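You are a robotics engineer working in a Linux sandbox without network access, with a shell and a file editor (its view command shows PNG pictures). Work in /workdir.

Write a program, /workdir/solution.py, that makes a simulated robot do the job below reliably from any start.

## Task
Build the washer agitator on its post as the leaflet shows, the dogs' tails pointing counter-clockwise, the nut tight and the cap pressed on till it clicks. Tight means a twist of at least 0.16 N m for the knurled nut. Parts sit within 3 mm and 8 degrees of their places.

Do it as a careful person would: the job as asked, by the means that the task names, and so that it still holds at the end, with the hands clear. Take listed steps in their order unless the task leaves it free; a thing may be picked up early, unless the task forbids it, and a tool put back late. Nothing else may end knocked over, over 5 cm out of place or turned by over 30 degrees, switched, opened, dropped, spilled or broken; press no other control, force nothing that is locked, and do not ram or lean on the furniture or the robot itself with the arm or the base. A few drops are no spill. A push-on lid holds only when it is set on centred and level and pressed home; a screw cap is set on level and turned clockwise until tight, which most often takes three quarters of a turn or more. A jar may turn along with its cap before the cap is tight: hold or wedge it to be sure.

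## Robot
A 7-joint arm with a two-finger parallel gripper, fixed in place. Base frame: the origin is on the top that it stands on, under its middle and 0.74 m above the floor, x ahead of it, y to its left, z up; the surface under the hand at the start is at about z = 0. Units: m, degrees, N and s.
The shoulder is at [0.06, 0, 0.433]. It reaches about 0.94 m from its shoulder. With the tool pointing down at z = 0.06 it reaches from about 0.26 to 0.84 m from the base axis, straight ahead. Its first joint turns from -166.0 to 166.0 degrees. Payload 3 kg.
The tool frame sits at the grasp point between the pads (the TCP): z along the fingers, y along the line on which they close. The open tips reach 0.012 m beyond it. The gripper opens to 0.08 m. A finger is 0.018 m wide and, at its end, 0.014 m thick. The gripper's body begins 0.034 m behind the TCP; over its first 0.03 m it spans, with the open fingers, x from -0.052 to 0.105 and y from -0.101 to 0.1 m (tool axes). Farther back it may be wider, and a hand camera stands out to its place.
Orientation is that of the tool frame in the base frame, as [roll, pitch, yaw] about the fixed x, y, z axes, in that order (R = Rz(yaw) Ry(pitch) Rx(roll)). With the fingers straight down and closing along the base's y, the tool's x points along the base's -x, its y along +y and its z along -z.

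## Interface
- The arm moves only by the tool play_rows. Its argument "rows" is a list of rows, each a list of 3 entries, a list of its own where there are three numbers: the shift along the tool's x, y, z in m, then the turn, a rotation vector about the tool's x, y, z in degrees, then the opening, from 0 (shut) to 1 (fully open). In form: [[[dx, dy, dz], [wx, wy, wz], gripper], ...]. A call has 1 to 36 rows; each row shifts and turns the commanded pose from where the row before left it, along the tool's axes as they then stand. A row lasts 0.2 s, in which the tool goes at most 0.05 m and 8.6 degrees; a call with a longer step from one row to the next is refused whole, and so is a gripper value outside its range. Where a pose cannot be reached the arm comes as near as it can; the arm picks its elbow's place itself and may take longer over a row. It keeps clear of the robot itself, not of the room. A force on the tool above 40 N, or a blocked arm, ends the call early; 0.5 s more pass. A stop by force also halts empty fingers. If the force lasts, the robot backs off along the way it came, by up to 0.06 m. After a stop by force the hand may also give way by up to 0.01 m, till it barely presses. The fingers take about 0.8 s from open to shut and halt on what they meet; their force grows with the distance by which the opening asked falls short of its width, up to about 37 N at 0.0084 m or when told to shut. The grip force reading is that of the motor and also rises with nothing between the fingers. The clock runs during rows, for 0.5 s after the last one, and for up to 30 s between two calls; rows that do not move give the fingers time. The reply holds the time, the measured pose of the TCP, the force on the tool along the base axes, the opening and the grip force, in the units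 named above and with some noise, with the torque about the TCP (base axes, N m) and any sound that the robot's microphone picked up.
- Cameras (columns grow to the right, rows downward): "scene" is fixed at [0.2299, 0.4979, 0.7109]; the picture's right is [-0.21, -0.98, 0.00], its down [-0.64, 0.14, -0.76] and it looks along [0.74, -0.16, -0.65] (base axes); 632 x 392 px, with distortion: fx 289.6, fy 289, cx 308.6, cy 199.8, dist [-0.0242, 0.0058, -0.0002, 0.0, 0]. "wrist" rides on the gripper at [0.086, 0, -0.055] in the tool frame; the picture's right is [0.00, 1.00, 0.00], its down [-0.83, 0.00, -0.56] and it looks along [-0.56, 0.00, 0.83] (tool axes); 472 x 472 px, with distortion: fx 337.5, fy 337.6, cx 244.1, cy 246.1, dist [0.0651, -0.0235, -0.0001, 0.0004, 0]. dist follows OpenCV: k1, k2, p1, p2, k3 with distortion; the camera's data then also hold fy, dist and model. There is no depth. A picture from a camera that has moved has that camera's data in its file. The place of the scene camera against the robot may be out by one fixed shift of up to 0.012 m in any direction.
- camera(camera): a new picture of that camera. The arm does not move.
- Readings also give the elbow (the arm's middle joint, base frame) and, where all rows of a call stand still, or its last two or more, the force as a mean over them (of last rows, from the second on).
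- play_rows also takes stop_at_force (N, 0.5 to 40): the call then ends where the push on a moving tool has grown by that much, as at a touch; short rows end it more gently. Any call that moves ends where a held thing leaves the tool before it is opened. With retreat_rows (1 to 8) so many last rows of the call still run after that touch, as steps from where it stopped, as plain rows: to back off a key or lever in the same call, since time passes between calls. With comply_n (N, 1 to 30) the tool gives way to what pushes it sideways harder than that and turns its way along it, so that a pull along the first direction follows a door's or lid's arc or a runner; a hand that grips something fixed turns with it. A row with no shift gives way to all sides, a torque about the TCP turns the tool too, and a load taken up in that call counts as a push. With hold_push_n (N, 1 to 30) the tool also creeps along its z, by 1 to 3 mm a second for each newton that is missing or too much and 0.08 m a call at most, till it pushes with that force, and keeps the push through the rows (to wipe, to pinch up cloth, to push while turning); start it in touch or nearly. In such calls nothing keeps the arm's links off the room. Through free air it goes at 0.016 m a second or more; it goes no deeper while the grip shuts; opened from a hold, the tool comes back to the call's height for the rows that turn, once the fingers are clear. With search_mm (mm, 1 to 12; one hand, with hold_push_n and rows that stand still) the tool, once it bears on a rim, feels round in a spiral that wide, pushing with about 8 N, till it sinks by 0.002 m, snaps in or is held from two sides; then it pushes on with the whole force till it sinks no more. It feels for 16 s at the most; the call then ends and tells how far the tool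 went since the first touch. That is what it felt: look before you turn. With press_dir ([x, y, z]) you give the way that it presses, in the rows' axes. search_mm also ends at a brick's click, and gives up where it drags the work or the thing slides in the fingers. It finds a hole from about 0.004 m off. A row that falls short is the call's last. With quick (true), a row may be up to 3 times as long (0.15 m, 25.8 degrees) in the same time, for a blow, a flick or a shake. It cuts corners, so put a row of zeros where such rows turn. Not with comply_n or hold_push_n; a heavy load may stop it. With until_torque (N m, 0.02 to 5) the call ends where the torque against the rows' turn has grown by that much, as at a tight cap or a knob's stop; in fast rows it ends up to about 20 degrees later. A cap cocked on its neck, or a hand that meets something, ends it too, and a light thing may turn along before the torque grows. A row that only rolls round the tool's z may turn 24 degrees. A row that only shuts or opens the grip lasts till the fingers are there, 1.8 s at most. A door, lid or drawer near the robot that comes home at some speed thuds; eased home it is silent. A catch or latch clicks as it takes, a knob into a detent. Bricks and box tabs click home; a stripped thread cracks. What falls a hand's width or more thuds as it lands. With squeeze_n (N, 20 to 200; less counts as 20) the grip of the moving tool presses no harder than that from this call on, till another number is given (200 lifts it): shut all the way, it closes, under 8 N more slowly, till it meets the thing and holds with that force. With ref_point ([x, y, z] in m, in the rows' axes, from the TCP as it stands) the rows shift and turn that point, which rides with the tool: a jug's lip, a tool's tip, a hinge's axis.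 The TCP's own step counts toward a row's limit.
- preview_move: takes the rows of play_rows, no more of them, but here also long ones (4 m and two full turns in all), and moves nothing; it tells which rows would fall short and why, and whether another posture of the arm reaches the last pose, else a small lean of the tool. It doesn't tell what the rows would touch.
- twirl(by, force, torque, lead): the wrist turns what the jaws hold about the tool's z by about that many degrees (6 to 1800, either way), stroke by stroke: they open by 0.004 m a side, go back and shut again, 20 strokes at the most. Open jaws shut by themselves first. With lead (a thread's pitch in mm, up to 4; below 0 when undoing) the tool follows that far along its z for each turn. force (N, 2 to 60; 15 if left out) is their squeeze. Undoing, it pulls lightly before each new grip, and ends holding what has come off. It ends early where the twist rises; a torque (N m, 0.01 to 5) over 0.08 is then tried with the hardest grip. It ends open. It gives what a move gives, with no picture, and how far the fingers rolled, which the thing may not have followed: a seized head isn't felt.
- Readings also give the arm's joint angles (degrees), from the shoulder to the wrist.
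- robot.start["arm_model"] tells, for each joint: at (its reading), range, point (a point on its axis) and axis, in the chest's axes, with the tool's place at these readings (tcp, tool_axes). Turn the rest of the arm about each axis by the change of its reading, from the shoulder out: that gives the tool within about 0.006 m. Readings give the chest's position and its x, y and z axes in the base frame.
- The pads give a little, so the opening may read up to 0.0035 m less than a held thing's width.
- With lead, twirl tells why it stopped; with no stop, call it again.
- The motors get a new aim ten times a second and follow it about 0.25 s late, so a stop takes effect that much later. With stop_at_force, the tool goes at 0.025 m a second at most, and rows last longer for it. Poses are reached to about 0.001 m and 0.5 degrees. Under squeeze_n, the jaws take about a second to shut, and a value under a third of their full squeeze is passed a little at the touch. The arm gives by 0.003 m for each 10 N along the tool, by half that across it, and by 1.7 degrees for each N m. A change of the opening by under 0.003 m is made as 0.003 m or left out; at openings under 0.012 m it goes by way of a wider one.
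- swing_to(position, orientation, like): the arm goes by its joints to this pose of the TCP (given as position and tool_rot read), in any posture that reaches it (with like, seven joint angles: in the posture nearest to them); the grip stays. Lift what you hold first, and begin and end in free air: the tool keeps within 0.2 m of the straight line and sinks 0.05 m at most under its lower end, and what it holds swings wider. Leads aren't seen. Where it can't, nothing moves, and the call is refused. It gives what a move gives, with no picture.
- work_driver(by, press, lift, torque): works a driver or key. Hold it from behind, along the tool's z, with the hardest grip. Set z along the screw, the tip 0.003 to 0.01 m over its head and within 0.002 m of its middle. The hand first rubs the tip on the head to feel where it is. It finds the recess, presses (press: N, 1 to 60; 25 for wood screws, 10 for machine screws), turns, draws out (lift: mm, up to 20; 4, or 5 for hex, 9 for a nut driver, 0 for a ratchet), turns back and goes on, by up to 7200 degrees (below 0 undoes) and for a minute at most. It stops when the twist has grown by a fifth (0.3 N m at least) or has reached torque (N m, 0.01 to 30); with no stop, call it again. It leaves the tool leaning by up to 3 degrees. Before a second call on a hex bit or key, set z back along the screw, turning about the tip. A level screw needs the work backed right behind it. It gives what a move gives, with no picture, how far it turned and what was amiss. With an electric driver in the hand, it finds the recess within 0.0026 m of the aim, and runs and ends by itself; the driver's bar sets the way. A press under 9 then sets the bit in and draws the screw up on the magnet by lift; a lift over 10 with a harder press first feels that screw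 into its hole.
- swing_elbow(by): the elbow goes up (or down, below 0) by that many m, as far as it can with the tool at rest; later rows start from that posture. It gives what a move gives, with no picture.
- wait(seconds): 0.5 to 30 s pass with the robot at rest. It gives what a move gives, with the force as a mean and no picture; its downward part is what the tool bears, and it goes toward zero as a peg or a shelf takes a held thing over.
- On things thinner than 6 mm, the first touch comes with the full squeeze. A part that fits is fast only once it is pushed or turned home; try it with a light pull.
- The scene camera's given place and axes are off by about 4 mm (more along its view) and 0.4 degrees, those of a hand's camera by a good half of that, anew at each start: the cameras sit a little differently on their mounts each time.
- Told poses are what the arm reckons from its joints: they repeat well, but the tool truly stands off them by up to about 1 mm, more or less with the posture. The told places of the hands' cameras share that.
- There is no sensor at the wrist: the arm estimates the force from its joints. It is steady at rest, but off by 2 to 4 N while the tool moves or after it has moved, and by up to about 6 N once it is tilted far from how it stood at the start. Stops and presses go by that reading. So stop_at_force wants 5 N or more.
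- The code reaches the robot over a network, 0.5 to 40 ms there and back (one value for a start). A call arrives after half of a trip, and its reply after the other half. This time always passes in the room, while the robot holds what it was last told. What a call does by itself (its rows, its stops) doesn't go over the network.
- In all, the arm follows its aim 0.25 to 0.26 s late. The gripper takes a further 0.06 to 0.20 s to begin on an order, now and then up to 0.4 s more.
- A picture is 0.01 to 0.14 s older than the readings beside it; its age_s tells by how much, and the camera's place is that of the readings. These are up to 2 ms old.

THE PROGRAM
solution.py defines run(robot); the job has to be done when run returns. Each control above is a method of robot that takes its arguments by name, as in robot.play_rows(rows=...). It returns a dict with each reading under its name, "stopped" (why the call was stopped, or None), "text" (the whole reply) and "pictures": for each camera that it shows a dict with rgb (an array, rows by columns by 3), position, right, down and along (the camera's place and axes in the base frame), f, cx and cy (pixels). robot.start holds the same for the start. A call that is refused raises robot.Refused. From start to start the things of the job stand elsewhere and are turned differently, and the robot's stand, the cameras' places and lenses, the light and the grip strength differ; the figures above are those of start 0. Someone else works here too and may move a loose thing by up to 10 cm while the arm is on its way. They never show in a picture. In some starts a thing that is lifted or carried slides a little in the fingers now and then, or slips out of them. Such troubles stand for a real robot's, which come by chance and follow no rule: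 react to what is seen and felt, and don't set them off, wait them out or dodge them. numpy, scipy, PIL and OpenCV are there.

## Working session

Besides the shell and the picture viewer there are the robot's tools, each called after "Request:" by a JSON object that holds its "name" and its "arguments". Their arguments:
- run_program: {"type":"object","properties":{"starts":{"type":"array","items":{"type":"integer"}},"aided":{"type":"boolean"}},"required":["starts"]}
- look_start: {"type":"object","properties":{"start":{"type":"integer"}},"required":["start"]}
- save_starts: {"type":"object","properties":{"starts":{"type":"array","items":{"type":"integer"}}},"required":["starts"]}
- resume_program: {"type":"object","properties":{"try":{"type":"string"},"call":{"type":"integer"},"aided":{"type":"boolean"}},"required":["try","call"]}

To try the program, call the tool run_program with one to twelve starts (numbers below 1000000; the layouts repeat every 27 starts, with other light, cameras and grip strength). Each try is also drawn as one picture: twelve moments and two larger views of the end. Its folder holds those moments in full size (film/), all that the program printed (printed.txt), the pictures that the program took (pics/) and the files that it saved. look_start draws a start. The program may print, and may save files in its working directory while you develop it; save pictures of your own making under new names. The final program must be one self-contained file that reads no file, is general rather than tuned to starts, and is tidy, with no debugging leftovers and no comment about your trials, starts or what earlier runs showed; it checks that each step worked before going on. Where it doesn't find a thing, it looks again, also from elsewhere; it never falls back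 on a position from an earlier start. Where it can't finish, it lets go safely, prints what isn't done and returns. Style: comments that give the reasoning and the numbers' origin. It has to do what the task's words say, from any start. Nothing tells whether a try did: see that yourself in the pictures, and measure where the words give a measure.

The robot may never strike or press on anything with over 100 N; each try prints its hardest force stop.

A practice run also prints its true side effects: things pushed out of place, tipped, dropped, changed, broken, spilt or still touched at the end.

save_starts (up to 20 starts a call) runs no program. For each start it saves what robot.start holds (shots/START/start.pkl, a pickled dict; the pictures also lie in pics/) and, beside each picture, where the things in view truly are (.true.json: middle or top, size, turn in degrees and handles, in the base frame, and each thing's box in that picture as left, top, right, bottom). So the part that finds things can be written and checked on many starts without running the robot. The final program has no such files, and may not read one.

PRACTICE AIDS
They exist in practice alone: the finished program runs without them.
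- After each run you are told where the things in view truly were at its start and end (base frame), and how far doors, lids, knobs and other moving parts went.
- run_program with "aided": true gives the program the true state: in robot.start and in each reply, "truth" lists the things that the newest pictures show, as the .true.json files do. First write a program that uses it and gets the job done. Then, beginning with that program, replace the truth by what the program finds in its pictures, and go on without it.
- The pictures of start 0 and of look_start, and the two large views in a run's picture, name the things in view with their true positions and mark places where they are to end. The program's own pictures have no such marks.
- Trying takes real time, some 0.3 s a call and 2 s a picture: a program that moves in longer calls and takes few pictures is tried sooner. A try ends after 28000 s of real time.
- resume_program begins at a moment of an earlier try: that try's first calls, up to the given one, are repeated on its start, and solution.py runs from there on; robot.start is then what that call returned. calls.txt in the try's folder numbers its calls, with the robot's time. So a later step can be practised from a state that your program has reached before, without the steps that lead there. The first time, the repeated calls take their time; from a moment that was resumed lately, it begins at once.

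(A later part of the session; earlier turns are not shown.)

```bash
cd /workdir && ls && wc -l src/*.py solution.py && cat dev/build.sh && cat src/a_head.py src/b_arm.py
```

```text
__pycache__
dev
pics
runs
shots
solution.py
src
start0
tmp
   111 src/a_head.py
   322 src/b_arm.py
   144 src/c_picture.py
   192 src/d_fit.py
   138 src/e_parts.py
   270 src/f_bench.py
   474 src/g_job.py
  1730 solution.py
  3381 total
#!/bin/bash
# usage: build.sh [extra files] -> solution.py
cd /workdir; cat src/[a-y]_*.py "$@" > solution.py; python3 -m py_compile solution.py && wc -l solution.py
"""Builds the washer agitator on its post, in the order of the leaflet:
bearing ring, ratchet cam, four dogs, dog keeper, spiral auger, knurled nut, cap.

The hand camera finds the base and the parts. Each part is looked at again just before it is
gripped, is measured in the hand together with the place it goes to, is lowered under a force
guard and is looked at once more after the hand has let go.

Lengths are in metres and angles in radians, unless a name or a comment says otherwise.
"""
import itertools
from contextlib import suppress
from dataclasses import dataclass, replace
from functools import cached_property

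import cv2
import numpy as np
from scipy.spatial import cKDTree
from scipy.spatial.transform import Rotation

UP = np.array([0.0, 0.0, 1.0])
DEG = np.pi / 180


class Trouble(Exception):
    """Something did not go as planned; the message says what."""


# ---------------------------------------------------------------------------------------------
# Geometry
# ---------------------------------------------------------------------------------------------

def level(angle):
    """The level unit vector(s) at this angle from the base's x axis."""
    return np.stack([np.cos(angle), np.sin(angle), np.zeros_like(angle, dtype=float)], axis=-1)


def bearing(vector):
    return np.arctan2(vector[1], vector[0])


def wrap(angle, period=2 * np.pi):
    return (angle + period / 2) % period - period / 2


def turn(rotation_vector):
    return Rotation.from_rotvec(rotation_vector).as_matrix()


def turn_vector(matrix):
    return Rotation.from_matrix(matrix).as_rotvec()


def level_distance(a, b):
    return np.hypot(a[0] - b[0], a[1] - b[1])


def ramp(value, low, high):
    """0 at low, 1 at high, straight in between."""
    return np.clip((value - low) / (high - low), 0, 1)


@dataclass
class Pose:
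    """A place p and axes R (as columns). a * b chains poses; a(points) maps points."""
    p: np.ndarray
    R: np.ndarray

    @staticmethod
    def upright(place, yaw=0.0):
        return Pose(np.array(place, float), turn(UP * yaw))

    def __mul__(self, other):
        return Pose(self.p + self.R @ other.p, self.R @ other.R)

    def __call__(self, points):
        return np.asarray(points, float) @ self.R.T + self.p

    def inverse(self):
        return Pose(-self.R.T @ self.p, self.R.T)

    def shifted(self, by):
        return Pose(self.p + by, self.R)

    def raised(self, by):
        return self.shifted(UP * by)

    def at_height(self, z):
        return self.raised(z - self.p[2])

    @property
    def yaw(self):
        return bearing(self.R[:, 0])

    @property
    def lean(self):
        """The angle between the pose's z axis and the vertical."""
        return np.arccos(np.clip(self.R[2, 2], -1, 1))


def hand_axes(heading, tilt):
    """Tool axes with the fingers closing level. The camera's side of the hand faces `heading`;
    `tilt` leans the hand away from that side, which lifts the camera over the work."""
    ahead = level(heading)
    x = np.cos(tilt) * ahead + np.sin(tilt) * UP
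    z = np.sin(tilt) * ahead - np.cos(tilt) * UP
    return np.column_stack([x, np.cross(z, x), z])


def heading_and_tilt(axes):
    return bearing(np.cross(UP, axes[:, 1])), np.arcsin(np.clip(axes[2, 0], -1, 1))


# ---------------------------------------------------------------------------------------------
# The arm: its joints, the room that it needs, and its moves
# ---------------------------------------------------------------------------------------------

FULL_OPENING = 0.08
UNSEEN_HEIGHT = 0.29  # until the table has been seen, the hand stays over its tallest thing, the leaflet


class Kinematics:
    """The arm's model from robot.start, for many postures at once."""

    def __init__(self, start):
        model, chest = start["arm_model"], np.array(start["chest position"], float)
        self.at = np.radians(model["at"])
        self.low, self.high = np.radians(model["range"]).T
        self.points = np.array(model["point"]) + chest
        self.axes = np.array(model["axis"]) / np.linalg.norm(model["axis"], axis=1)[:, None]
        self.tool = Pose(np.array(model["tcp"]) + chest, turn(turn_vector(np.transpose(model["tool_axes"]))))
        self.shoulder = self.points[0]

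    def forward(self, joints):
        """The TCP's places and axes, and each joint's point and axis."""
        R, p = np.tile(np.eye(3), (len(joints), 1, 1)), np.zeros((len(joints), 3))
        points, axes = [], []
        for point, axis, angle in zip(self.points, self.axes, (joints - self.at).T):
            points.append(p + R @ point)
            axes.append(R @ axis)
            R = R @ turn(angle[:, None] * axis)
            p = points[-1] - R @ point
        return p + R @ self.tool.p, R @ self.tool.R, np.stack(points, 1), np.stack(axes, 1)

    def azimuth(self, place):
        return bearing(place - self.shoulder)

    def radius(self, place):
        return level_distance(place, self.shoulder)

    def solve(self, poses, seeds):
        """The posture nearest to each seed that reaches each pose, and its ease: 1 where it is far
        from the joints' limits and from losing a direction of motion, 0 where there is none."""
        places, axes = np.array([pose.p for pose in poses]), np.array([pose.R for pose in poses])
        joints = np.array(seeds, float)
        freedom = np.array([1, 1, 0.15, 1, 1, 1, 1])  # the third joint swings the elbow down: spare it
        for _ in range(30):
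            p, R, points, directions = self.forward(joints)
            # 0.3 m for each radian makes turns and shifts comparable.
            error = np.hstack([places - p, 0.3 * turn_vector(axes @ R.transpose(0, 2, 1))])
            slopes = np.concatenate([np.cross(directions, p[:, None] - points), 0.3 * directions], 2)
            spared = slopes * freedom[:, None]
            step = freedom * (spared @ np.linalg.solve(spared.transpose(0, 2, 1) @ spared + 2e-5 * np.eye(6),
                                                       error[..., None]))[..., 0]
            step *= np.minimum(1, 0.4 / np.maximum(np.abs(step).max(axis=1, keepdims=True), 1e-9))
            joints = np.clip(joints + step, self.low, self.high)
        slack = np.minimum(joints - self.low, self.high - joints).min(axis=1)
        weakest = np.linalg.svd(slopes, compute_uv=False)[:, -1]
        ease = np.minimum(ramp(slack, 1 * DEG, 15 * DEG), ramp(weakest, 0.015, 0.06))
        return joints, ease * (np.linalg.norm(error, axis=1) < 3e-4)

    def seeds(self, pose):
        """Rough elbow-up postures for a pose: the forearm unrolled, and rolled either way."""
        azimuth, middle = self.azimuth(pose.p), (self.low[6] + self.high[6]) / 2
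        # The last joint stands at 0 with the camera toward the robot; a rolled forearm takes a share of its turn.
        roll = azimuth + np.pi - heading_and_tilt(pose.R)[0]
        return [[azimuth, 25 * DEG, 0, 110 * DEG, forearm, 35 * DEG, middle + wrap(roll - 0.9 * forearm - middle)]
                for forearm in (0, 80 * DEG, -80 * DEG)]


def hand_boxes(opening):
    """The hand as boxes (pose in the tool frame, half sizes), from its given spans and from side views."""
    def box(middle, half, pitch=0.0):
        return Pose(np.array(middle), turn([0, pitch * DEG, 0])), np.array(half)

    boxes = [box((0, 0, -0.067), (0.019, 0.102, 0.033)),  # body
             box((0, 0, -0.120), (0.042, 0.042, 0.035)),  # flange
             box((-0.041, 0, -0.062), (0.012, 0.018, 0.020)),  # block on the side without the camera
             box((0.089, 0, -0.064), (0.016, 0.016, 0.012), -34),  # camera
             box((0.050, 0, -0.085), (0.030, 0.006, 0.006), -22)]  # its bracket
    for side in (-1, 1):
        boxes += [box((0, side * (opening / 2 + 0.007), 0.001), (0.009, 0.007, 0.011)),
                  box((0, side * (opening / 2 + 0.017), -0.022), (0.011, 0.011, 0.012))]
    return boxes


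BOX_CORNERS = np.array([(x, y, z) for x in (-1, 1) for y in (-1, 1) for z in (-1, 1)])


def cylinder_points(radius, low, high, spacing=0.008):
    """Points on the wall and the top of an upright cylinder."""
    rings = [(radius, z) for z in np.linspace(low, high, 2 + int((high - low) / spacing))]
    rings += [(r, high) for r in np.arange(0, radius, spacing * 1.5)]
    return np.vstack([level(np.linspace(0, 2 * np.pi, 4 + int(2 * np.pi * r / spacing), endpoint=False)) * r + UP * z
                      for r, z in rings])


def sheet_points(corner, side_a, side_b, spacing):
    a, b = (np.linspace(0, 1, 2 + int(np.linalg.norm(side) / spacing))[:, None] * side for side in (side_a, side_b))
    return (np.asarray(corner) + a[:, None] + b[None]).reshape(-1, 3)


def distance_to_line(points, a, b):
    """How near the points come to the stretch from a to b."""
    share = np.clip((points - a) @ (b - a) / np.sum((b - a) ** 2), 0, 1)
    return np.linalg.norm(points - a - share[:, None] * (b - a), axis=1).min()


class Room:
    """What the arm must keep clear of: named clouds of points, a floor, and walls."""

    def __init__(self, kinematics):
        self.kinematics = kinematics
        self.floor = UNSEEN_HEIGHT
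        self.walls = []  # for each a point on it, its normal toward the robot, and its height
        # The robot's own stand, as the hand camera shows it: a plate over the table, and the first links.
        plate = [sheet_points((-0.20, -0.145, z), (0.355, 0, 0), (0, 0.36, 0), 0.018) for z in (0.07, 0.10)]
        self.clouds = {"stand": np.vstack(plate + [cylinder_points(0.08, 0.10, 0.40, 0.03) + kinematics.shoulder * [1, 1, 0]])}

    def points(self, skip=()):
        return np.vstack([cloud for name, cloud in self.clouds.items() if name not in skip])

    def clearance(self, poses, joints, opening, skip=(), load=()):
        """For each pose, the least distance of the hand, the forearm and the load from anything.
        The load is a list of cylinders in the tool frame. It and the fingers may come down to the floor."""
        points = self.points(skip)
        boxes = hand_boxes(opening)
        corners = np.vstack([frame(BOX_CORNERS * half) for frame, half in boxes[:5]])
        result = []
        for pose, link, axis in zip(poses, *self.kinematics.forward(np.asarray(joints))[2:]):
            near = pose.inverse()(points[np.linalg.norm(points - pose([0, 0, -0.05]), axis=1) < 0.2])
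            gaps = [0.1, pose(corners)[:, 2].min() - self.floor]
            for frame, half in boxes:
                gaps.append(np.linalg.norm(np.maximum(np.abs(frame.inverse()(near)) - half, 0), axis=1).min(initial=1))
            for frame, radius, low, high in load:
                x, y, z = frame.inverse()(near).T
                gaps.append(np.hypot(np.maximum(np.hypot(x, y) - radius, 0), z - np.clip(z, low, high)).min(initial=1))
            # The wrist and the forearm as capsules, with the links' radii. The forearm holds the wrist from one side.
            back, wrist, elbow, fork = pose([0, 0, -0.24]), link[5], link[3], link[5] + 0.08 * axis[5]
            for a, b, radius in ((pose([0, 0, -0.16]), back, 0.052), (link[6], wrist, 0.06), (wrist, elbow, 0.065),
                                 (fork, fork - 0.15 * axis[4], 0.052)):
                gaps += [distance_to_line(points, a, b) - radius, min(a[2], b[2]) - radius - self.floor]
            for point, normal, height in self.walls:
                for ends, radius in ((pose(corners), 0.0), (np.array([back, wrist, elbow, fork]), 0.07)):
                    gaps.append(np.maximum((ends - point) @ normal, ends[:, 2] - height).min() - radius)
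            result.append(min(gaps))
        return np.array(result)


def between(a, b, step, angle=7 * DEG):
    """Poses from just after a up to b, at most `step` and `angle` apart."""
    swing = turn_vector(b.R @ a.R.T)
    count = int(np.ceil(max(np.linalg.norm(b.p - a.p) / step, np.linalg.norm(swing) / angle, 1e-6)))
    return [Pose(a.p + (b.p - a.p) * k / count, turn(swing * k / count) @ a.R) for k in range(1, count + 1)]


@dataclass
class Approach:
    """Poses that the hand goes through in straight lines, from a free one in to the work."""
    poses: list
    cost: float = 0.0
    joints: np.ndarray = None  # the posture at the first pose, once it is planned
    label: object = None


class Arm:
    """The robot with its last readings. Rows count from the commanded pose, so that is kept as `aim`."""

    def __init__(self, robot):
        self.robot = robot
        self.kinematics = Kinematics(robot.start)
        self.room = Room(self.kinematics)
        self.sounds = ""  # all that has been heard since this was last emptied
        self.read(robot.start)
        self.aim = self.pose
        self.asked_opening = FULL_OPENING
        self.load = ()
        self.variety = 0.0  # chance costs up to this size make a retry take another way
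        self.chance = np.random.default_rng(0)
        self.hub = None  # a high pose and its posture from which the whole table can be reached
        self.told_mount = self.kinematics.tool.inverse() * Picture(robot.start["pictures"]["wrist"]).camera
        self.mount = self.told_mount

    def read(self, reply):
        self.reply = reply
        self.pose = Pose(np.array(reply["position"], float),
                         Rotation.from_euler("xyz", reply["tool_rot"], degrees=True).as_matrix())
        self.joints = np.radians(reply["joint angles"])
        self.opening, self.grip_force = reply["opening"], reply["grasp_force"]
        self.sounds += reply.get("heard", "")

    def call(self, control, **arguments):
        """Uses one of the robot's controls. Gives the reason for a stop, or None."""
        try:
            self.read(getattr(self.robot, control)(**arguments))
        except self.robot.Refused as refusal:
            self.aim = self.pose
            raise Trouble(f"{control} was refused ({refusal})") from refusal
        return self.reply["stopped"]

    def look(self):
        return Picture(self.robot.camera(camera="wrist")["pictures"]["wrist"], self.mount, self.told_mount, self.opening)

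    def play(self, poses, **options):
        """One row for each pose. Gives the reason for a stop, or None."""
        for first in range(0, len(poses), 36):
            rows = []
            for pose in poses[first:first + 36]:
                step = self.aim.inverse() * pose
                rows.append([step.p.tolist(), np.degrees(turn_vector(step.R)).tolist(), self.asked_opening / FULL_OPENING])
                self.aim = pose
            stopped = self.call("play_rows", rows=rows, **options)
            if stopped or "hold_push_n" in options:
                self.aim = self.pose
            if stopped:
                return stopped
        return None

    def move(self, *goals, step=0.02, **options):
        """Straight moves through free air, ending at rest."""
        poses = [self.aim]
        for goal in goals:
            poses += between(poses[-1], goal, step)
        self.check_arrival(self.play(poses[1:] + poses[-1:] * 2, **options))

    def check_arrival(self, stopped):
        off = self.aim.inverse() * self.pose
        miss, twist = np.linalg.norm(off.p), np.linalg.norm(turn_vector(off.R))
        if stopped or miss > 0.0015 or twist > 1 * DEG:  # more than the arm's own scatter: the aim has been lost
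            self.aim = self.pose
        if stopped or miss > 0.005 or twist > 3 * DEG:
            raise Trouble(f"a move was cut short ({stopped or 'out of reach'})")

    def set_opening(self, opening, **options):
        self.asked_opening = opening
        self.play([self.aim], **options)

    def swing(self, goal, joints, halvings=3):
        """Goes by the joints. swing_to refuses some long ways; their halves it takes."""
        way = np.linspace(self.joints, joints, 9)
        places, axes = self.kinematics.forward(way)[:2]
        try:
            stopped = self.call("swing_to", position=goal.p.tolist(), like=np.degrees(joints).tolist(),
                                orientation=Rotation.from_matrix(goal.R).as_euler("xyz", degrees=True).tolist())
        except Trouble:
            if not halvings:
                raise
            self.swing(Pose(places[4], axes[4]), way[4], halvings - 1)
            self.swing(goal, joints, halvings - 1)
        else:
            self.aim = goal
            self.check_arrival(stopped)

    def choose(self, approaches, opening, skip=()):
        """The approach that is easiest for the arm and clearest of other things, or None."""
        kin = self.kinematics
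        tries = [(approach, seed) for approach in approaches for seed in kin.seeds(approach.poses[0])]
        if not tries:
            return None
        postures, ease = [[seed for _, seed in tries]], 1.0
        for stage in range(len(approaches[0].poses)):
            joints, stage_ease = kin.solve([approach.poses[stage] for approach, _ in tries], postures[-1])
            if stage:  # a posture that changes much on the short way in is near a flip of the wrist
                stage_ease = stage_ease * ramp(-np.abs(joints - postures[-1]).max(axis=1), -50 * DEG, -25 * DEG)
            postures.append(joints)
            ease = np.minimum(ease, stage_ease)
        postures = np.stack(postures[1:], axis=1)
        first = postures[:, 0]
        costs = (np.array([approach.cost for approach, _ in tries]) + 3 * (1 - ease) + 0.3 * first[:, 4] ** 2
                 + 3 * np.abs(first[:, 2]) + 0.1 * np.abs(first - self.joints).max(axis=1)
                 + self.variety * self.chance.random(len(tries)))
        best = None
        for k in np.argsort(costs):
            if best is not None and costs[k] > best.cost:
                break
            if ease[k] <= 0:
                continue
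            approach = tries[k][0]
            poses, joints = approach.poses[:1], [first[k]]
            for stage, goal in enumerate(approach.poses[1:]):
                leg = between(poses[-1], goal, 0.02)
                poses = poses + leg
                joints += list(np.linspace(*postures[k, stage:stage + 2], len(leg) + 1)[1:])
            gap = self.room.clearance(poses, joints, opening, skip).min()
            cost = costs[k] + 3 * ramp(-gap, -0.012, -0.003)
            if gap > 0.003 and (best is None or cost < best.cost):
                best = Approach(approach.poses, cost, first[k], approach.label)
        return best

    def least_gap(self, first, last):
        """How near the arm and its load come to anything between two postures."""
        joints = np.linspace(first, last, 2 + int(np.abs(last - first).max() / (2 * DEG)))
        poses = [Pose(p, R) for p, R in zip(*self.kinematics.forward(joints)[:2])]
        lowest = [pose.p[2] - 0.015 for pose in poses]
        lowest += [(pose * frame).p[2] - radius * np.sin((pose * frame).lean) for pose in poses for frame, radius, _, _ in self.load[:1]]
        gaps = self.room.clearance(poses, joints, max(self.opening, self.asked_opening), load=self.load)
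        return min(gaps.min(), min(lowest) - self.room.floor)

    def route(self, goal, goal_joints):
        """Up, across and down: the lowest such way that is clear, as a list of (pose, posture); or None."""
        start = self.aim
        lowest = min(start.p[2], goal.p[2])
        for height in [lowest] + [z for z in (0.10, 0.14, 0.18, 0.22, 0.27, 0.33, 0.42) if z > lowest]:
            a, b = (pose.at_height(max(height, pose.p[2])) for pose in (start, goal))
            (first, last), ease = self.kinematics.solve([a, b], [self.joints, goal_joints])
            rises, sinks = start.p[2] < height, goal.p[2] < height
            if (rises and ease[0] <= 0) or (sinks and ease[1] <= 0):
                continue
            # The short legs begin or end near the work; the long one is known only as well as the arm's model.
            legs = ((first, last, 0.018), (self.joints, first, 0.002), (last, goal_joints, 0.002))
            if all(self.least_gap(p, q) > margin for p, q, margin in legs):
                return [(a, first)] * int(rises) + [(b, last)] + [(goal, goal_joints)] * int(sinks)
        return None

    def travel(self, approach):
        """Goes to the first pose of a planned approach; by way of the hub if there is no direct way."""
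        goal = (approach.poses[0], approach.joints)
        direct = self.route(*goal)
        for stop in [goal] if direct or self.hub is None else [self.hub, goal]:
            way = direct or self.route(*stop)
            if way is None:
                raise Trouble("there is no clear way for the arm")
            for pose, joints in way:
                self.swing(pose, joints)
```

```bash
cd /workdir && cat src/c_picture.py src/d_fit.py
```

```text
# ---------------------------------------------------------------------------------------------
# Pictures, and the coarse search for things on the table
# ---------------------------------------------------------------------------------------------

class Picture:
    """One picture with its lens and its camera's pose (x right, y down, z along the view)."""

    def __init__(self, data, mount=None, told_mount=None, opening=None):
        self.rgb = np.asarray(data["rgb"], np.float32)
        self.focal = np.array([data["f"], data.get("fy", data["f"])], float)
        self.middle = np.array([data["cx"], data["cy"]], float)
        self.dist = np.array(data.get("dist", np.zeros(5)), float)
        axes = turn(turn_vector(np.column_stack([data["right"], data["down"], data["along"]])))
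        self.camera = Pose(np.array(data["position"], float), axes)
        self.usable = np.ones(self.rgb.shape[:2], np.float32)
        self.tool = None
        if mount is not None:
            # The camera's told pose has more digits than the tool's, so the tool's comes from it.
            self.tool = self.camera * told_mount.inverse()
            self.camera = self.tool * mount
            self.hide_fingers(opening)

    def project(self, points, camera=None):
        """Pixels of points in the base frame. What is behind or far beside the view lands outside."""
        camera = camera or self.camera
        seen = (points - camera.p) @ camera.R
        depth = np.maximum(seen[..., 2], 1e-6)
        x, y = np.clip(seen[..., 0] / depth, -1.5, 1.5), np.clip(seen[..., 1] / depth, -1.5, 1.5)
        k1, k2, p1, p2, k3 = self.dist
        r2 = x * x + y * y
        scale = 1 + r2 * (k1 + r2 * (k2 + r2 * k3))
        u = x * scale + 2 * p1 * x * y + p2 * (r2 + 2 * x * x)
        v = y * scale + p1 * (r2 + 2 * y * y) + 2 * p2 * x * y
        return np.stack([u, v], axis=-1) * self.focal + self.middle

    def sample(self, image, points):
        """The values of a picture-sized image at a 2-D array of points; 0 outside the picture."""
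        pixels = self.project(points).astype(np.float32)
        return cv2.remap(image, pixels[..., 0], pixels[..., 1], cv2.INTER_LINEAR)

    def hide(self, corners, margin=2):
        """Marks the outline of a convex body as unusable."""
        hull = cv2.convexHull(np.round(self.project(corners)).astype(np.int32))
        cv2.fillConvexPoly(self.usable, hull, 0)
        cv2.polylines(self.usable, [hull], True, 0, 2 * margin + 1)

    def hide_fingers(self, opening):
        for side in (-1, 1):
            for block in FINGER_BLOCKS:
                corners = [(x, side * (opening / 2 + y), z)
                           for half, inner, outer, z in block for x in (-half, half) for y in (inner, outer)]
                self.hide(self.tool(corners))

    @cached_property
    def gradients(self):
        """The change per pixel, rightward and downward, of the colours on a nearly logarithmic scale."""
        image = 1.7 * np.log(cv2.GaussianBlur(self.rgb, (0, 0), 0.7) + 25)
        return [cv2.Scharr(image, -1, *axis, scale=1 / 32) for axis in ((1, 0), (0, 1))]

    @cached_property
    def classes(self):
        """Soft masks by colour. They use log ratios against the table's own colour, so that neither
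        shade nor the camera's warm or cool cast changes them much."""
        red, green, blue = cv2.split(np.log(cv2.GaussianBlur(self.rgb, (0, 0), 0.7) + 8))
        greenness, warmth, light = green - (red + blue) / 2, red - blue, (red + green + blue) / 3
        # The table's greenness is about 0.13; grey, white and blue parts stay under 0.05.
        likely = (greenness > 0.07) & (greenness < 0.25) & (warmth > -0.05) & (warmth < 0.5) & (light > 3.5)
        if likely.sum() < 500:
            likely[:] = True
        greener, warmer, lighter = (value - np.median(value[likely]) for value in (greenness, warmth, light))
        is_green = ramp(greenness, 0.035, 0.075)
        is_blue = ramp(-warmer, 0.15, 0.3) * ramp(blue - green, -0.08, 0.0)
        is_yellow = ramp(warmer, 0.15, 0.35) * ramp(greenness, 0.08, 0.14) * ramp(lighter, -0.6, -0.3)
        # The cream keeper is nearly as green as the table, but lighter by 0.35 or more.
        is_cream = ramp(lighter / 0.45 - greener / 0.10, 0.9, 1.2) * ramp(lighter, 0.15, 0.3)
        is_table = is_green * (1 - is_blue) * (1 - is_yellow) * (1 - is_cream)
        other = (1 - is_table) * (1 - is_blue)
        black = ramp(-lighter, 0.9, 1.4)
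        classes = {
            "table": is_table * (1 - black), "blue": is_blue, "yellow": is_yellow,
            "white": other * ramp(lighter, 0.0, 0.25),
            "dark": np.maximum(other * ramp(-lighter, -0.25, 0.0), black * (1 - is_blue)),
        }
        classes["not blue"] = 1 - is_blue
        classes["not white"] = 1 - classes["white"]
        classes["not table"] = 1 - classes["table"]
        return classes


# A finger as two blocks, each given by two sections (half width in x, inner and outer y from the
# pad's face, z), in the tool frame: the padded tip, and the shank that slants out to the body.
FINGER_BLOCKS = (((0.0095, 0.0, 0.015, 0.0125), (0.0095, 0.0, 0.015, -0.010)),
                 ((0.0095, 0.006, 0.017, -0.006), (0.011, 0.010, 0.028, -0.034)))


def table_grid(middle, half, cell):
    steps = np.arange(-round(half / cell), round(half / cell) + 1) * cell
    return np.dstack([*np.meshgrid(middle[0] + steps, middle[1] + steps), np.zeros((len(steps),) * 2)])


def score_map(pictures, looks, middle, half, ground=lambda places: 0.0):
    """How much each place in a square on the table looks like a round thing, as a mean over the
    pictures that show it. `looks` lists rings about the thing's axis (colour class, inner radius,
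    outer radius, height, weight); the score is the product of their shares, each to its weight.
    `ground` gives the height of what a thing would lie on; where that is raised, it counts as table."""
    reach = max(outer for _, _, outer, _, _ in looks)
    cell = max(0.002, reach / 20)
    places, border = table_grid(middle, half + reach, cell), slice(round(reach / cell), -round(reach / cell))
    places[..., 2] = ground(places)
    total, weight = np.zeros(places.shape[:2]), np.zeros(places.shape[:2])
    for picture in pictures:
        score, shown = 1.0, 1.0
        for name, inner, outer, height, power in looks:
            size = np.arange(-np.ceil(outer / cell), np.ceil(outer / cell) + 1) * cell
            radius = np.hypot(*np.meshgrid(size, size))
            kernel = ((radius >= inner) & (radius <= outer)).astype(np.float32)
            layers = picture.sample(np.dstack([picture.usable, picture.usable * picture.classes[name]]), places + UP * height)
            if name == "table":
                layers[places[..., 2] > 0.003] = 1
            usable, matching = cv2.split(cv2.filter2D(layers, -1, kernel / kernel.sum(), borderType=cv2.BORDER_CONSTANT))
            score = score * np.clip(matching / np.maximum(usable, 1e-3), 0, 1) ** power
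            shown = shown * ramp(usable, 0.5, 0.9)
        # Near and steep views count most.
        offset = picture.camera.p - places
        quality = shown * (offset[..., 2] / np.sum(offset ** 2, axis=-1)) ** 2
        total += quality * score
        weight += quality
    return places[border, border], (total / (weight + 0.05))[border, border]


def best_places(places, score, count, apart):
    """Up to `count` (score, place) peaks that lie at least `apart` from each other."""
    score, peaks = score.copy(), []
    for _ in range(count):
        best = np.unravel_index(np.argmax(score), score.shape)
        distance = np.linalg.norm(places - places[best], axis=-1)
        top = (distance < apart / 2) * np.maximum(score - 0.8 * score[best], 0)
        if top.sum() <= 0:
            break
        peaks.append((float(score[best]), np.tensordot(top, places, 2) / top.sum()))
        score[distance < apart] = 0
    return peaks


# ---------------------------------------------------------------------------------------------
# Exact poses: a model's edges are laid on the edges in the picture
# ---------------------------------------------------------------------------------------------

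@dataclass
class Edges:
    """Points on a body's edges with the way that each edge runs. A point with a `facing` is the
    foot of a wall and shows only from that side. One that runs no way lies on a smooth face and
    shows where the view grazes it."""
    points: np.ndarray
    along: np.ndarray
    facing: np.ndarray

    def __add__(self, other):
        return Edges(*(np.vstack(pair) for pair in zip(vars(self).values(), vars(other).values())))

    def __getitem__(self, which):
        return Edges(self.points[which], self.along[which], self.facing[which])

    def placed(self, pose):
        return Edges(pose(self.points), self.along @ pose.R.T, self.facing @ pose.R.T)

    def fourfold(self):
        return sum((self.placed(Pose.upright([0, 0, 0], k * 90 * DEG)) for k in (1, 2, 3)), self)


def circle(radius, z, count, foot=0, span=(0, 360), middle=(0, 0)):
    """A level circle or arc. foot is 1 at the foot of an outer wall, -1 at that of a bore."""
    angles = (span[0] + (np.arange(count) + 0.5) / count * (span[1] - span[0])) * DEG
    return Edges(level(angles) * radius + [*middle, z], level(angles + 90 * DEG), level(angles) * foot)


def lines(corners, z, count, foot=0):
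    """The straight edges through these corners (counter-clockwise), `count` points on each."""
    corners = np.array([[x, y, z] for x, y in corners])
    share = 0.1 + 0.8 * (np.arange(count)[:, None] + 0.5) / count
    points = np.vstack([a + share * (b - a) for a, b in zip(corners, corners[1:])])
    along = np.repeat(np.diff(corners, axis=0), count, axis=0)
    along /= np.linalg.norm(along, axis=1)[:, None]
    return Edges(points, along, np.cross(along, UP) * foot)


def prism(outline, holes, height, rest):
    """The edges of a part with straight walls, from those at its foot, when it lies at the pose `rest`."""
    edges = []
    for z, face in ((0, -rest.R[:, 2]), (height, rest.R[:, 2])):
        rim, bores = (item.placed(rest * Pose.upright(UP * z)) for item in (outline, holes))
        if face[2] > 0.5:
            edges += [replace(rim, facing=0 * rim.facing), bores]
        elif face[2] < -0.5:
            edges += [rim]
        else:  # an upright face shows from its own side, but the upper part of its rim from all sides
            edges += [replace(rim, facing=(rim.facing[:, 2:] < 0.5) * face), replace(bores, facing=bores.facing + face)]
    return sum(edges[1:], edges[0])


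def wall(radius, low, high):
    """The smooth side of a cylinder."""
    return smooth_face([(radius, z, 0.0) for z in np.linspace(low, high, 4)])


def rounding(radius, z, across, up, span):
    """The smooth face that an ellipse with these half axes sweeps; span is that of its normal's slope."""
    slopes = np.arange(*span, 4) * DEG
    size = np.hypot(across * np.cos(slopes), up * np.sin(slopes))
    return smooth_face(list(zip(radius + across ** 2 * np.cos(slopes) / size, z + up ** 2 * np.sin(slopes) / size, slopes)))


def smooth_face(profile):
    """Points all round the z axis, from a profile's (radius, z, slope of the normal)."""
    out = level(np.arange(72) * 5 * DEG)
    points = np.vstack([out * radius + UP * z for radius, z, _ in profile])
    return Edges(points, np.zeros_like(points), np.vstack([out * np.cos(slope) + UP * np.sin(slope) for _, _, slope in profile]))


def in_sight(picture, pose, edges, blockers):
    """The edge points that the camera can see. Blockers are upright cylinders (pose, radius, from z, to z)."""
    points = pose(edges.points)
    to_camera = picture.camera.p - points
    to_camera /= np.linalg.norm(to_camera, axis=1)[:, None]
    smooth, toward = ~edges.along.any(axis=1), np.sum(edges.facing @ pose.R.T * to_camera, axis=1)
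    shown = np.where(smooth, np.abs(toward) < 0.04, ~edges.facing.any(axis=1) | (toward > 0.1))
    shown &= picture.sample(picture.usable, points[None])[0] > 0.99
    for frame, radius, low, high in blockers:
        start, way = frame.inverse()(points), to_camera @ frame.R
        enter, leave = (np.maximum((z - start[:, 2]) / np.maximum(way[:, 2], 1e-3), 0.0) for z in (low, high))
        nearest = -np.sum(start[:, :2] * way[:, :2], axis=1) / np.maximum(np.sum(way[:, :2] ** 2, axis=1), 1e-9)
        miss = np.linalg.norm(start[:, :2] + np.clip(nearest, enter, leave)[:, None] * way[:, :2], axis=1)
        shown &= (miss > radius) | (leave < 0.001)
    along = np.where(smooth[:, None], np.cross(edges.facing, to_camera @ pose.R), edges.along)
    return Edges(edges.points, along, edges.facing)[shown]


def pixels_and_normals(picture, pose, edges, camera=None):
    pixels = picture.project(pose(edges.points), camera)
    way = picture.project(pose(edges.points + 1e-4 * edges.along), camera) - pixels
    way /= np.maximum(np.linalg.norm(way, axis=1), 1e-9)[:, None]
    return pixels, np.column_stack([way[:, 1], -way[:, 0]])


def contrast_across(picture, pixels, normals):
    """How fast the colour changes along the normals, for a 2-D array of pixels."""
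    pixels = pixels.astype(np.float32)
    right, down = (cv2.remap(image, pixels[..., 0], pixels[..., 1], cv2.INTER_CUBIC) for image in picture.gradients)
    return np.linalg.norm(right * normals[..., :1] + down * normals[..., 1:], axis=-1)


def nearest_edges(picture, pixels, normals, reach):
    """For each pixel, the offset along its normal to the best edge within `reach` pixels, and a weight."""
    offsets = np.arange(-reach - 0.5, reach + 0.6, 0.5)
    contrast = contrast_across(picture, pixels[:, None] + offsets[None, :, None] * normals[:, None], normals[:, None])
    before, here, after = contrast[:, :-2], contrast[:, 1:-1], contrast[:, 2:]
    merit = ((here >= before) & (here > after)) * np.sqrt(here) * np.exp(-0.5 * (offsets[1:-1] / (0.7 * reach)) ** 2)
    rows, best = np.arange(len(pixels)), np.argmax(merit, axis=1)
    before, here, after = before[rows, best], here[rows, best], after[rows, best]
    fine = 0.25 * (before - after) / np.minimum(before - 2 * here + after, -1e-6)
    return offsets[1:-1][best] + np.clip(fine, -0.5, 0.5), (merit[rows, best] > 0) * ramp(here, *EDGE_CONTRAST)


# Colour change per pixel at which an edge begins to count and counts fully; grain stays below it.
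EDGE_CONTRAST = (0.06, 0.22)


def fit_edges(pictures, edges, blockers, poses_for, sigmas, start=None, reaches=(3, 2, 2)):
    """Finds the numbers x for which poses_for(x), a (camera, body) pose for each picture, lays the
    edges best. x is expected within `sigmas` of zero. Gives x and the share of edges that match."""
    sigmas = np.asarray(sigmas, float)
    x = np.zeros(len(sigmas)) if start is None else start
    for reach in reaches:
        found = []
        for picture, (camera, pose) in zip(pictures, poses_for(x)):
            shown = in_sight(picture, pose, edges, blockers(pose))
            if len(shown.points) < 8:
                return x, 0.0
            pixels, normals = pixels_and_normals(picture, pose, shown, camera)
            offsets, weights = nearest_edges(picture, pixels, normals, reach)
            found.append((shown.points, pixels + offsets[:, None] * normals, normals, weights))
        weights = np.concatenate([item[3] for item in found])

        def misses(values):
            return np.concatenate([np.sum((picture.project(pose(points), camera) - targets) * normals, axis=1)
                                   for picture, (camera, pose), (points, targets, normals, _)
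                                   in zip(pictures, poses_for(values), found)])

        for _ in range(4):
            miss = misses(x)
            slopes = np.column_stack([(misses(x + step) - miss) / 1e-2 for step in np.diag(sigmas) * 1e-2])
            trust = weights / (1 + (miss / (0.25 * reach)) ** 2) ** 2
            x = x - sigmas * np.linalg.solve(slopes.T @ (slopes * trust[:, None]) + np.eye(len(x)),
                                             slopes.T @ (trust * miss) + x / sigmas)
    return x, float(np.mean((np.abs(misses(x)) < 1.0) * ramp(weights, 0, 0.3)))


def locate(picture, kind, guess, ranges, others=(), frame=None):
    """The pose of a thing near a guess, and the share of its edges that match there. `ranges` says
    how far the guess may be off: three shifts along, and three turns about, the axes of `frame`
    (the guess itself if none is given). `others` are things that may hide it."""
    frame, ranges = frame or guess, np.asarray(ranges, float)
    inside = frame.inverse() * guess
    # The others are made 1.5 mm fatter, since their places are known no better from a new side.
    hidden_by = [(axes, radius + 0.0015 * (high - low > 0.02), low, high)
                 for thing in others for axes, radius, low, high in thing.kind.blockers(thing.pose)]

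    def pose_at(x):
        return frame * Pose(x[:3], turn(x[3:])) * inside

    def blockers(pose):
        return hidden_by + kind.blockers(pose)

    # First a grid, in steps that move the edges by about 1.5 pixels, or coarser if that is too many.
    shown = in_sight(picture, guess, kind.edges, blockers(guess))
    if len(shown.points) < 8:
        return guess, 0.0
    shown = shown[::1 + len(shown.points) // 90].placed(inside)
    pixel = np.linalg.norm(picture.camera.p - guess.p) / picture.focal[0]
    steps = 1.5 * pixel * np.array([1, 1, 1, 3 / kind.radius, 3 / kind.radius, 1.5 / kind.radius])
    while np.prod(2 * (ranges // steps) + 1) > 15000:
        steps *= 1.1
    grid = np.array(list(itertools.product(*(np.arange(-count, count + 1) * step for count, step in zip(ranges // steps, steps)))))
    axes, places = frame.R @ turn(grid[:, 3:]), frame(grid[:, :3])
    pixels, ahead = (picture.project(points @ axes.transpose(0, 2, 1) + places[:, None])
                     for points in (shown.points, shown.points + 1e-4 * shown.along))
    normals = (ahead - pixels)[..., ::-1] * [1, -1]
    normals /= np.maximum(np.linalg.norm(normals, axis=-1, keepdims=True), 1e-9)
    scores = np.mean(np.tanh(contrast_across(picture, pixels, normals) / 0.3), axis=1)
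    start = grid[np.argmax(scores - 0.02 * np.sum((grid / ranges) ** 2, axis=1))]
    x, match = fit_edges([picture], kind.edges, blockers, lambda x: [(picture.camera, pose_at(x))], ranges / 2, start)
    # A few edges match anywhere, so a pose at which the others hide most of the thing counts for less.
    pose = pose_at(x)
    seen, unhidden = (len(in_sight(picture, pose, kind.edges, by).points) for by in (blockers(pose), kind.blockers(pose)))
    return pose, match * min(1.0, seen / (0.6 * unhidden + 1))
```

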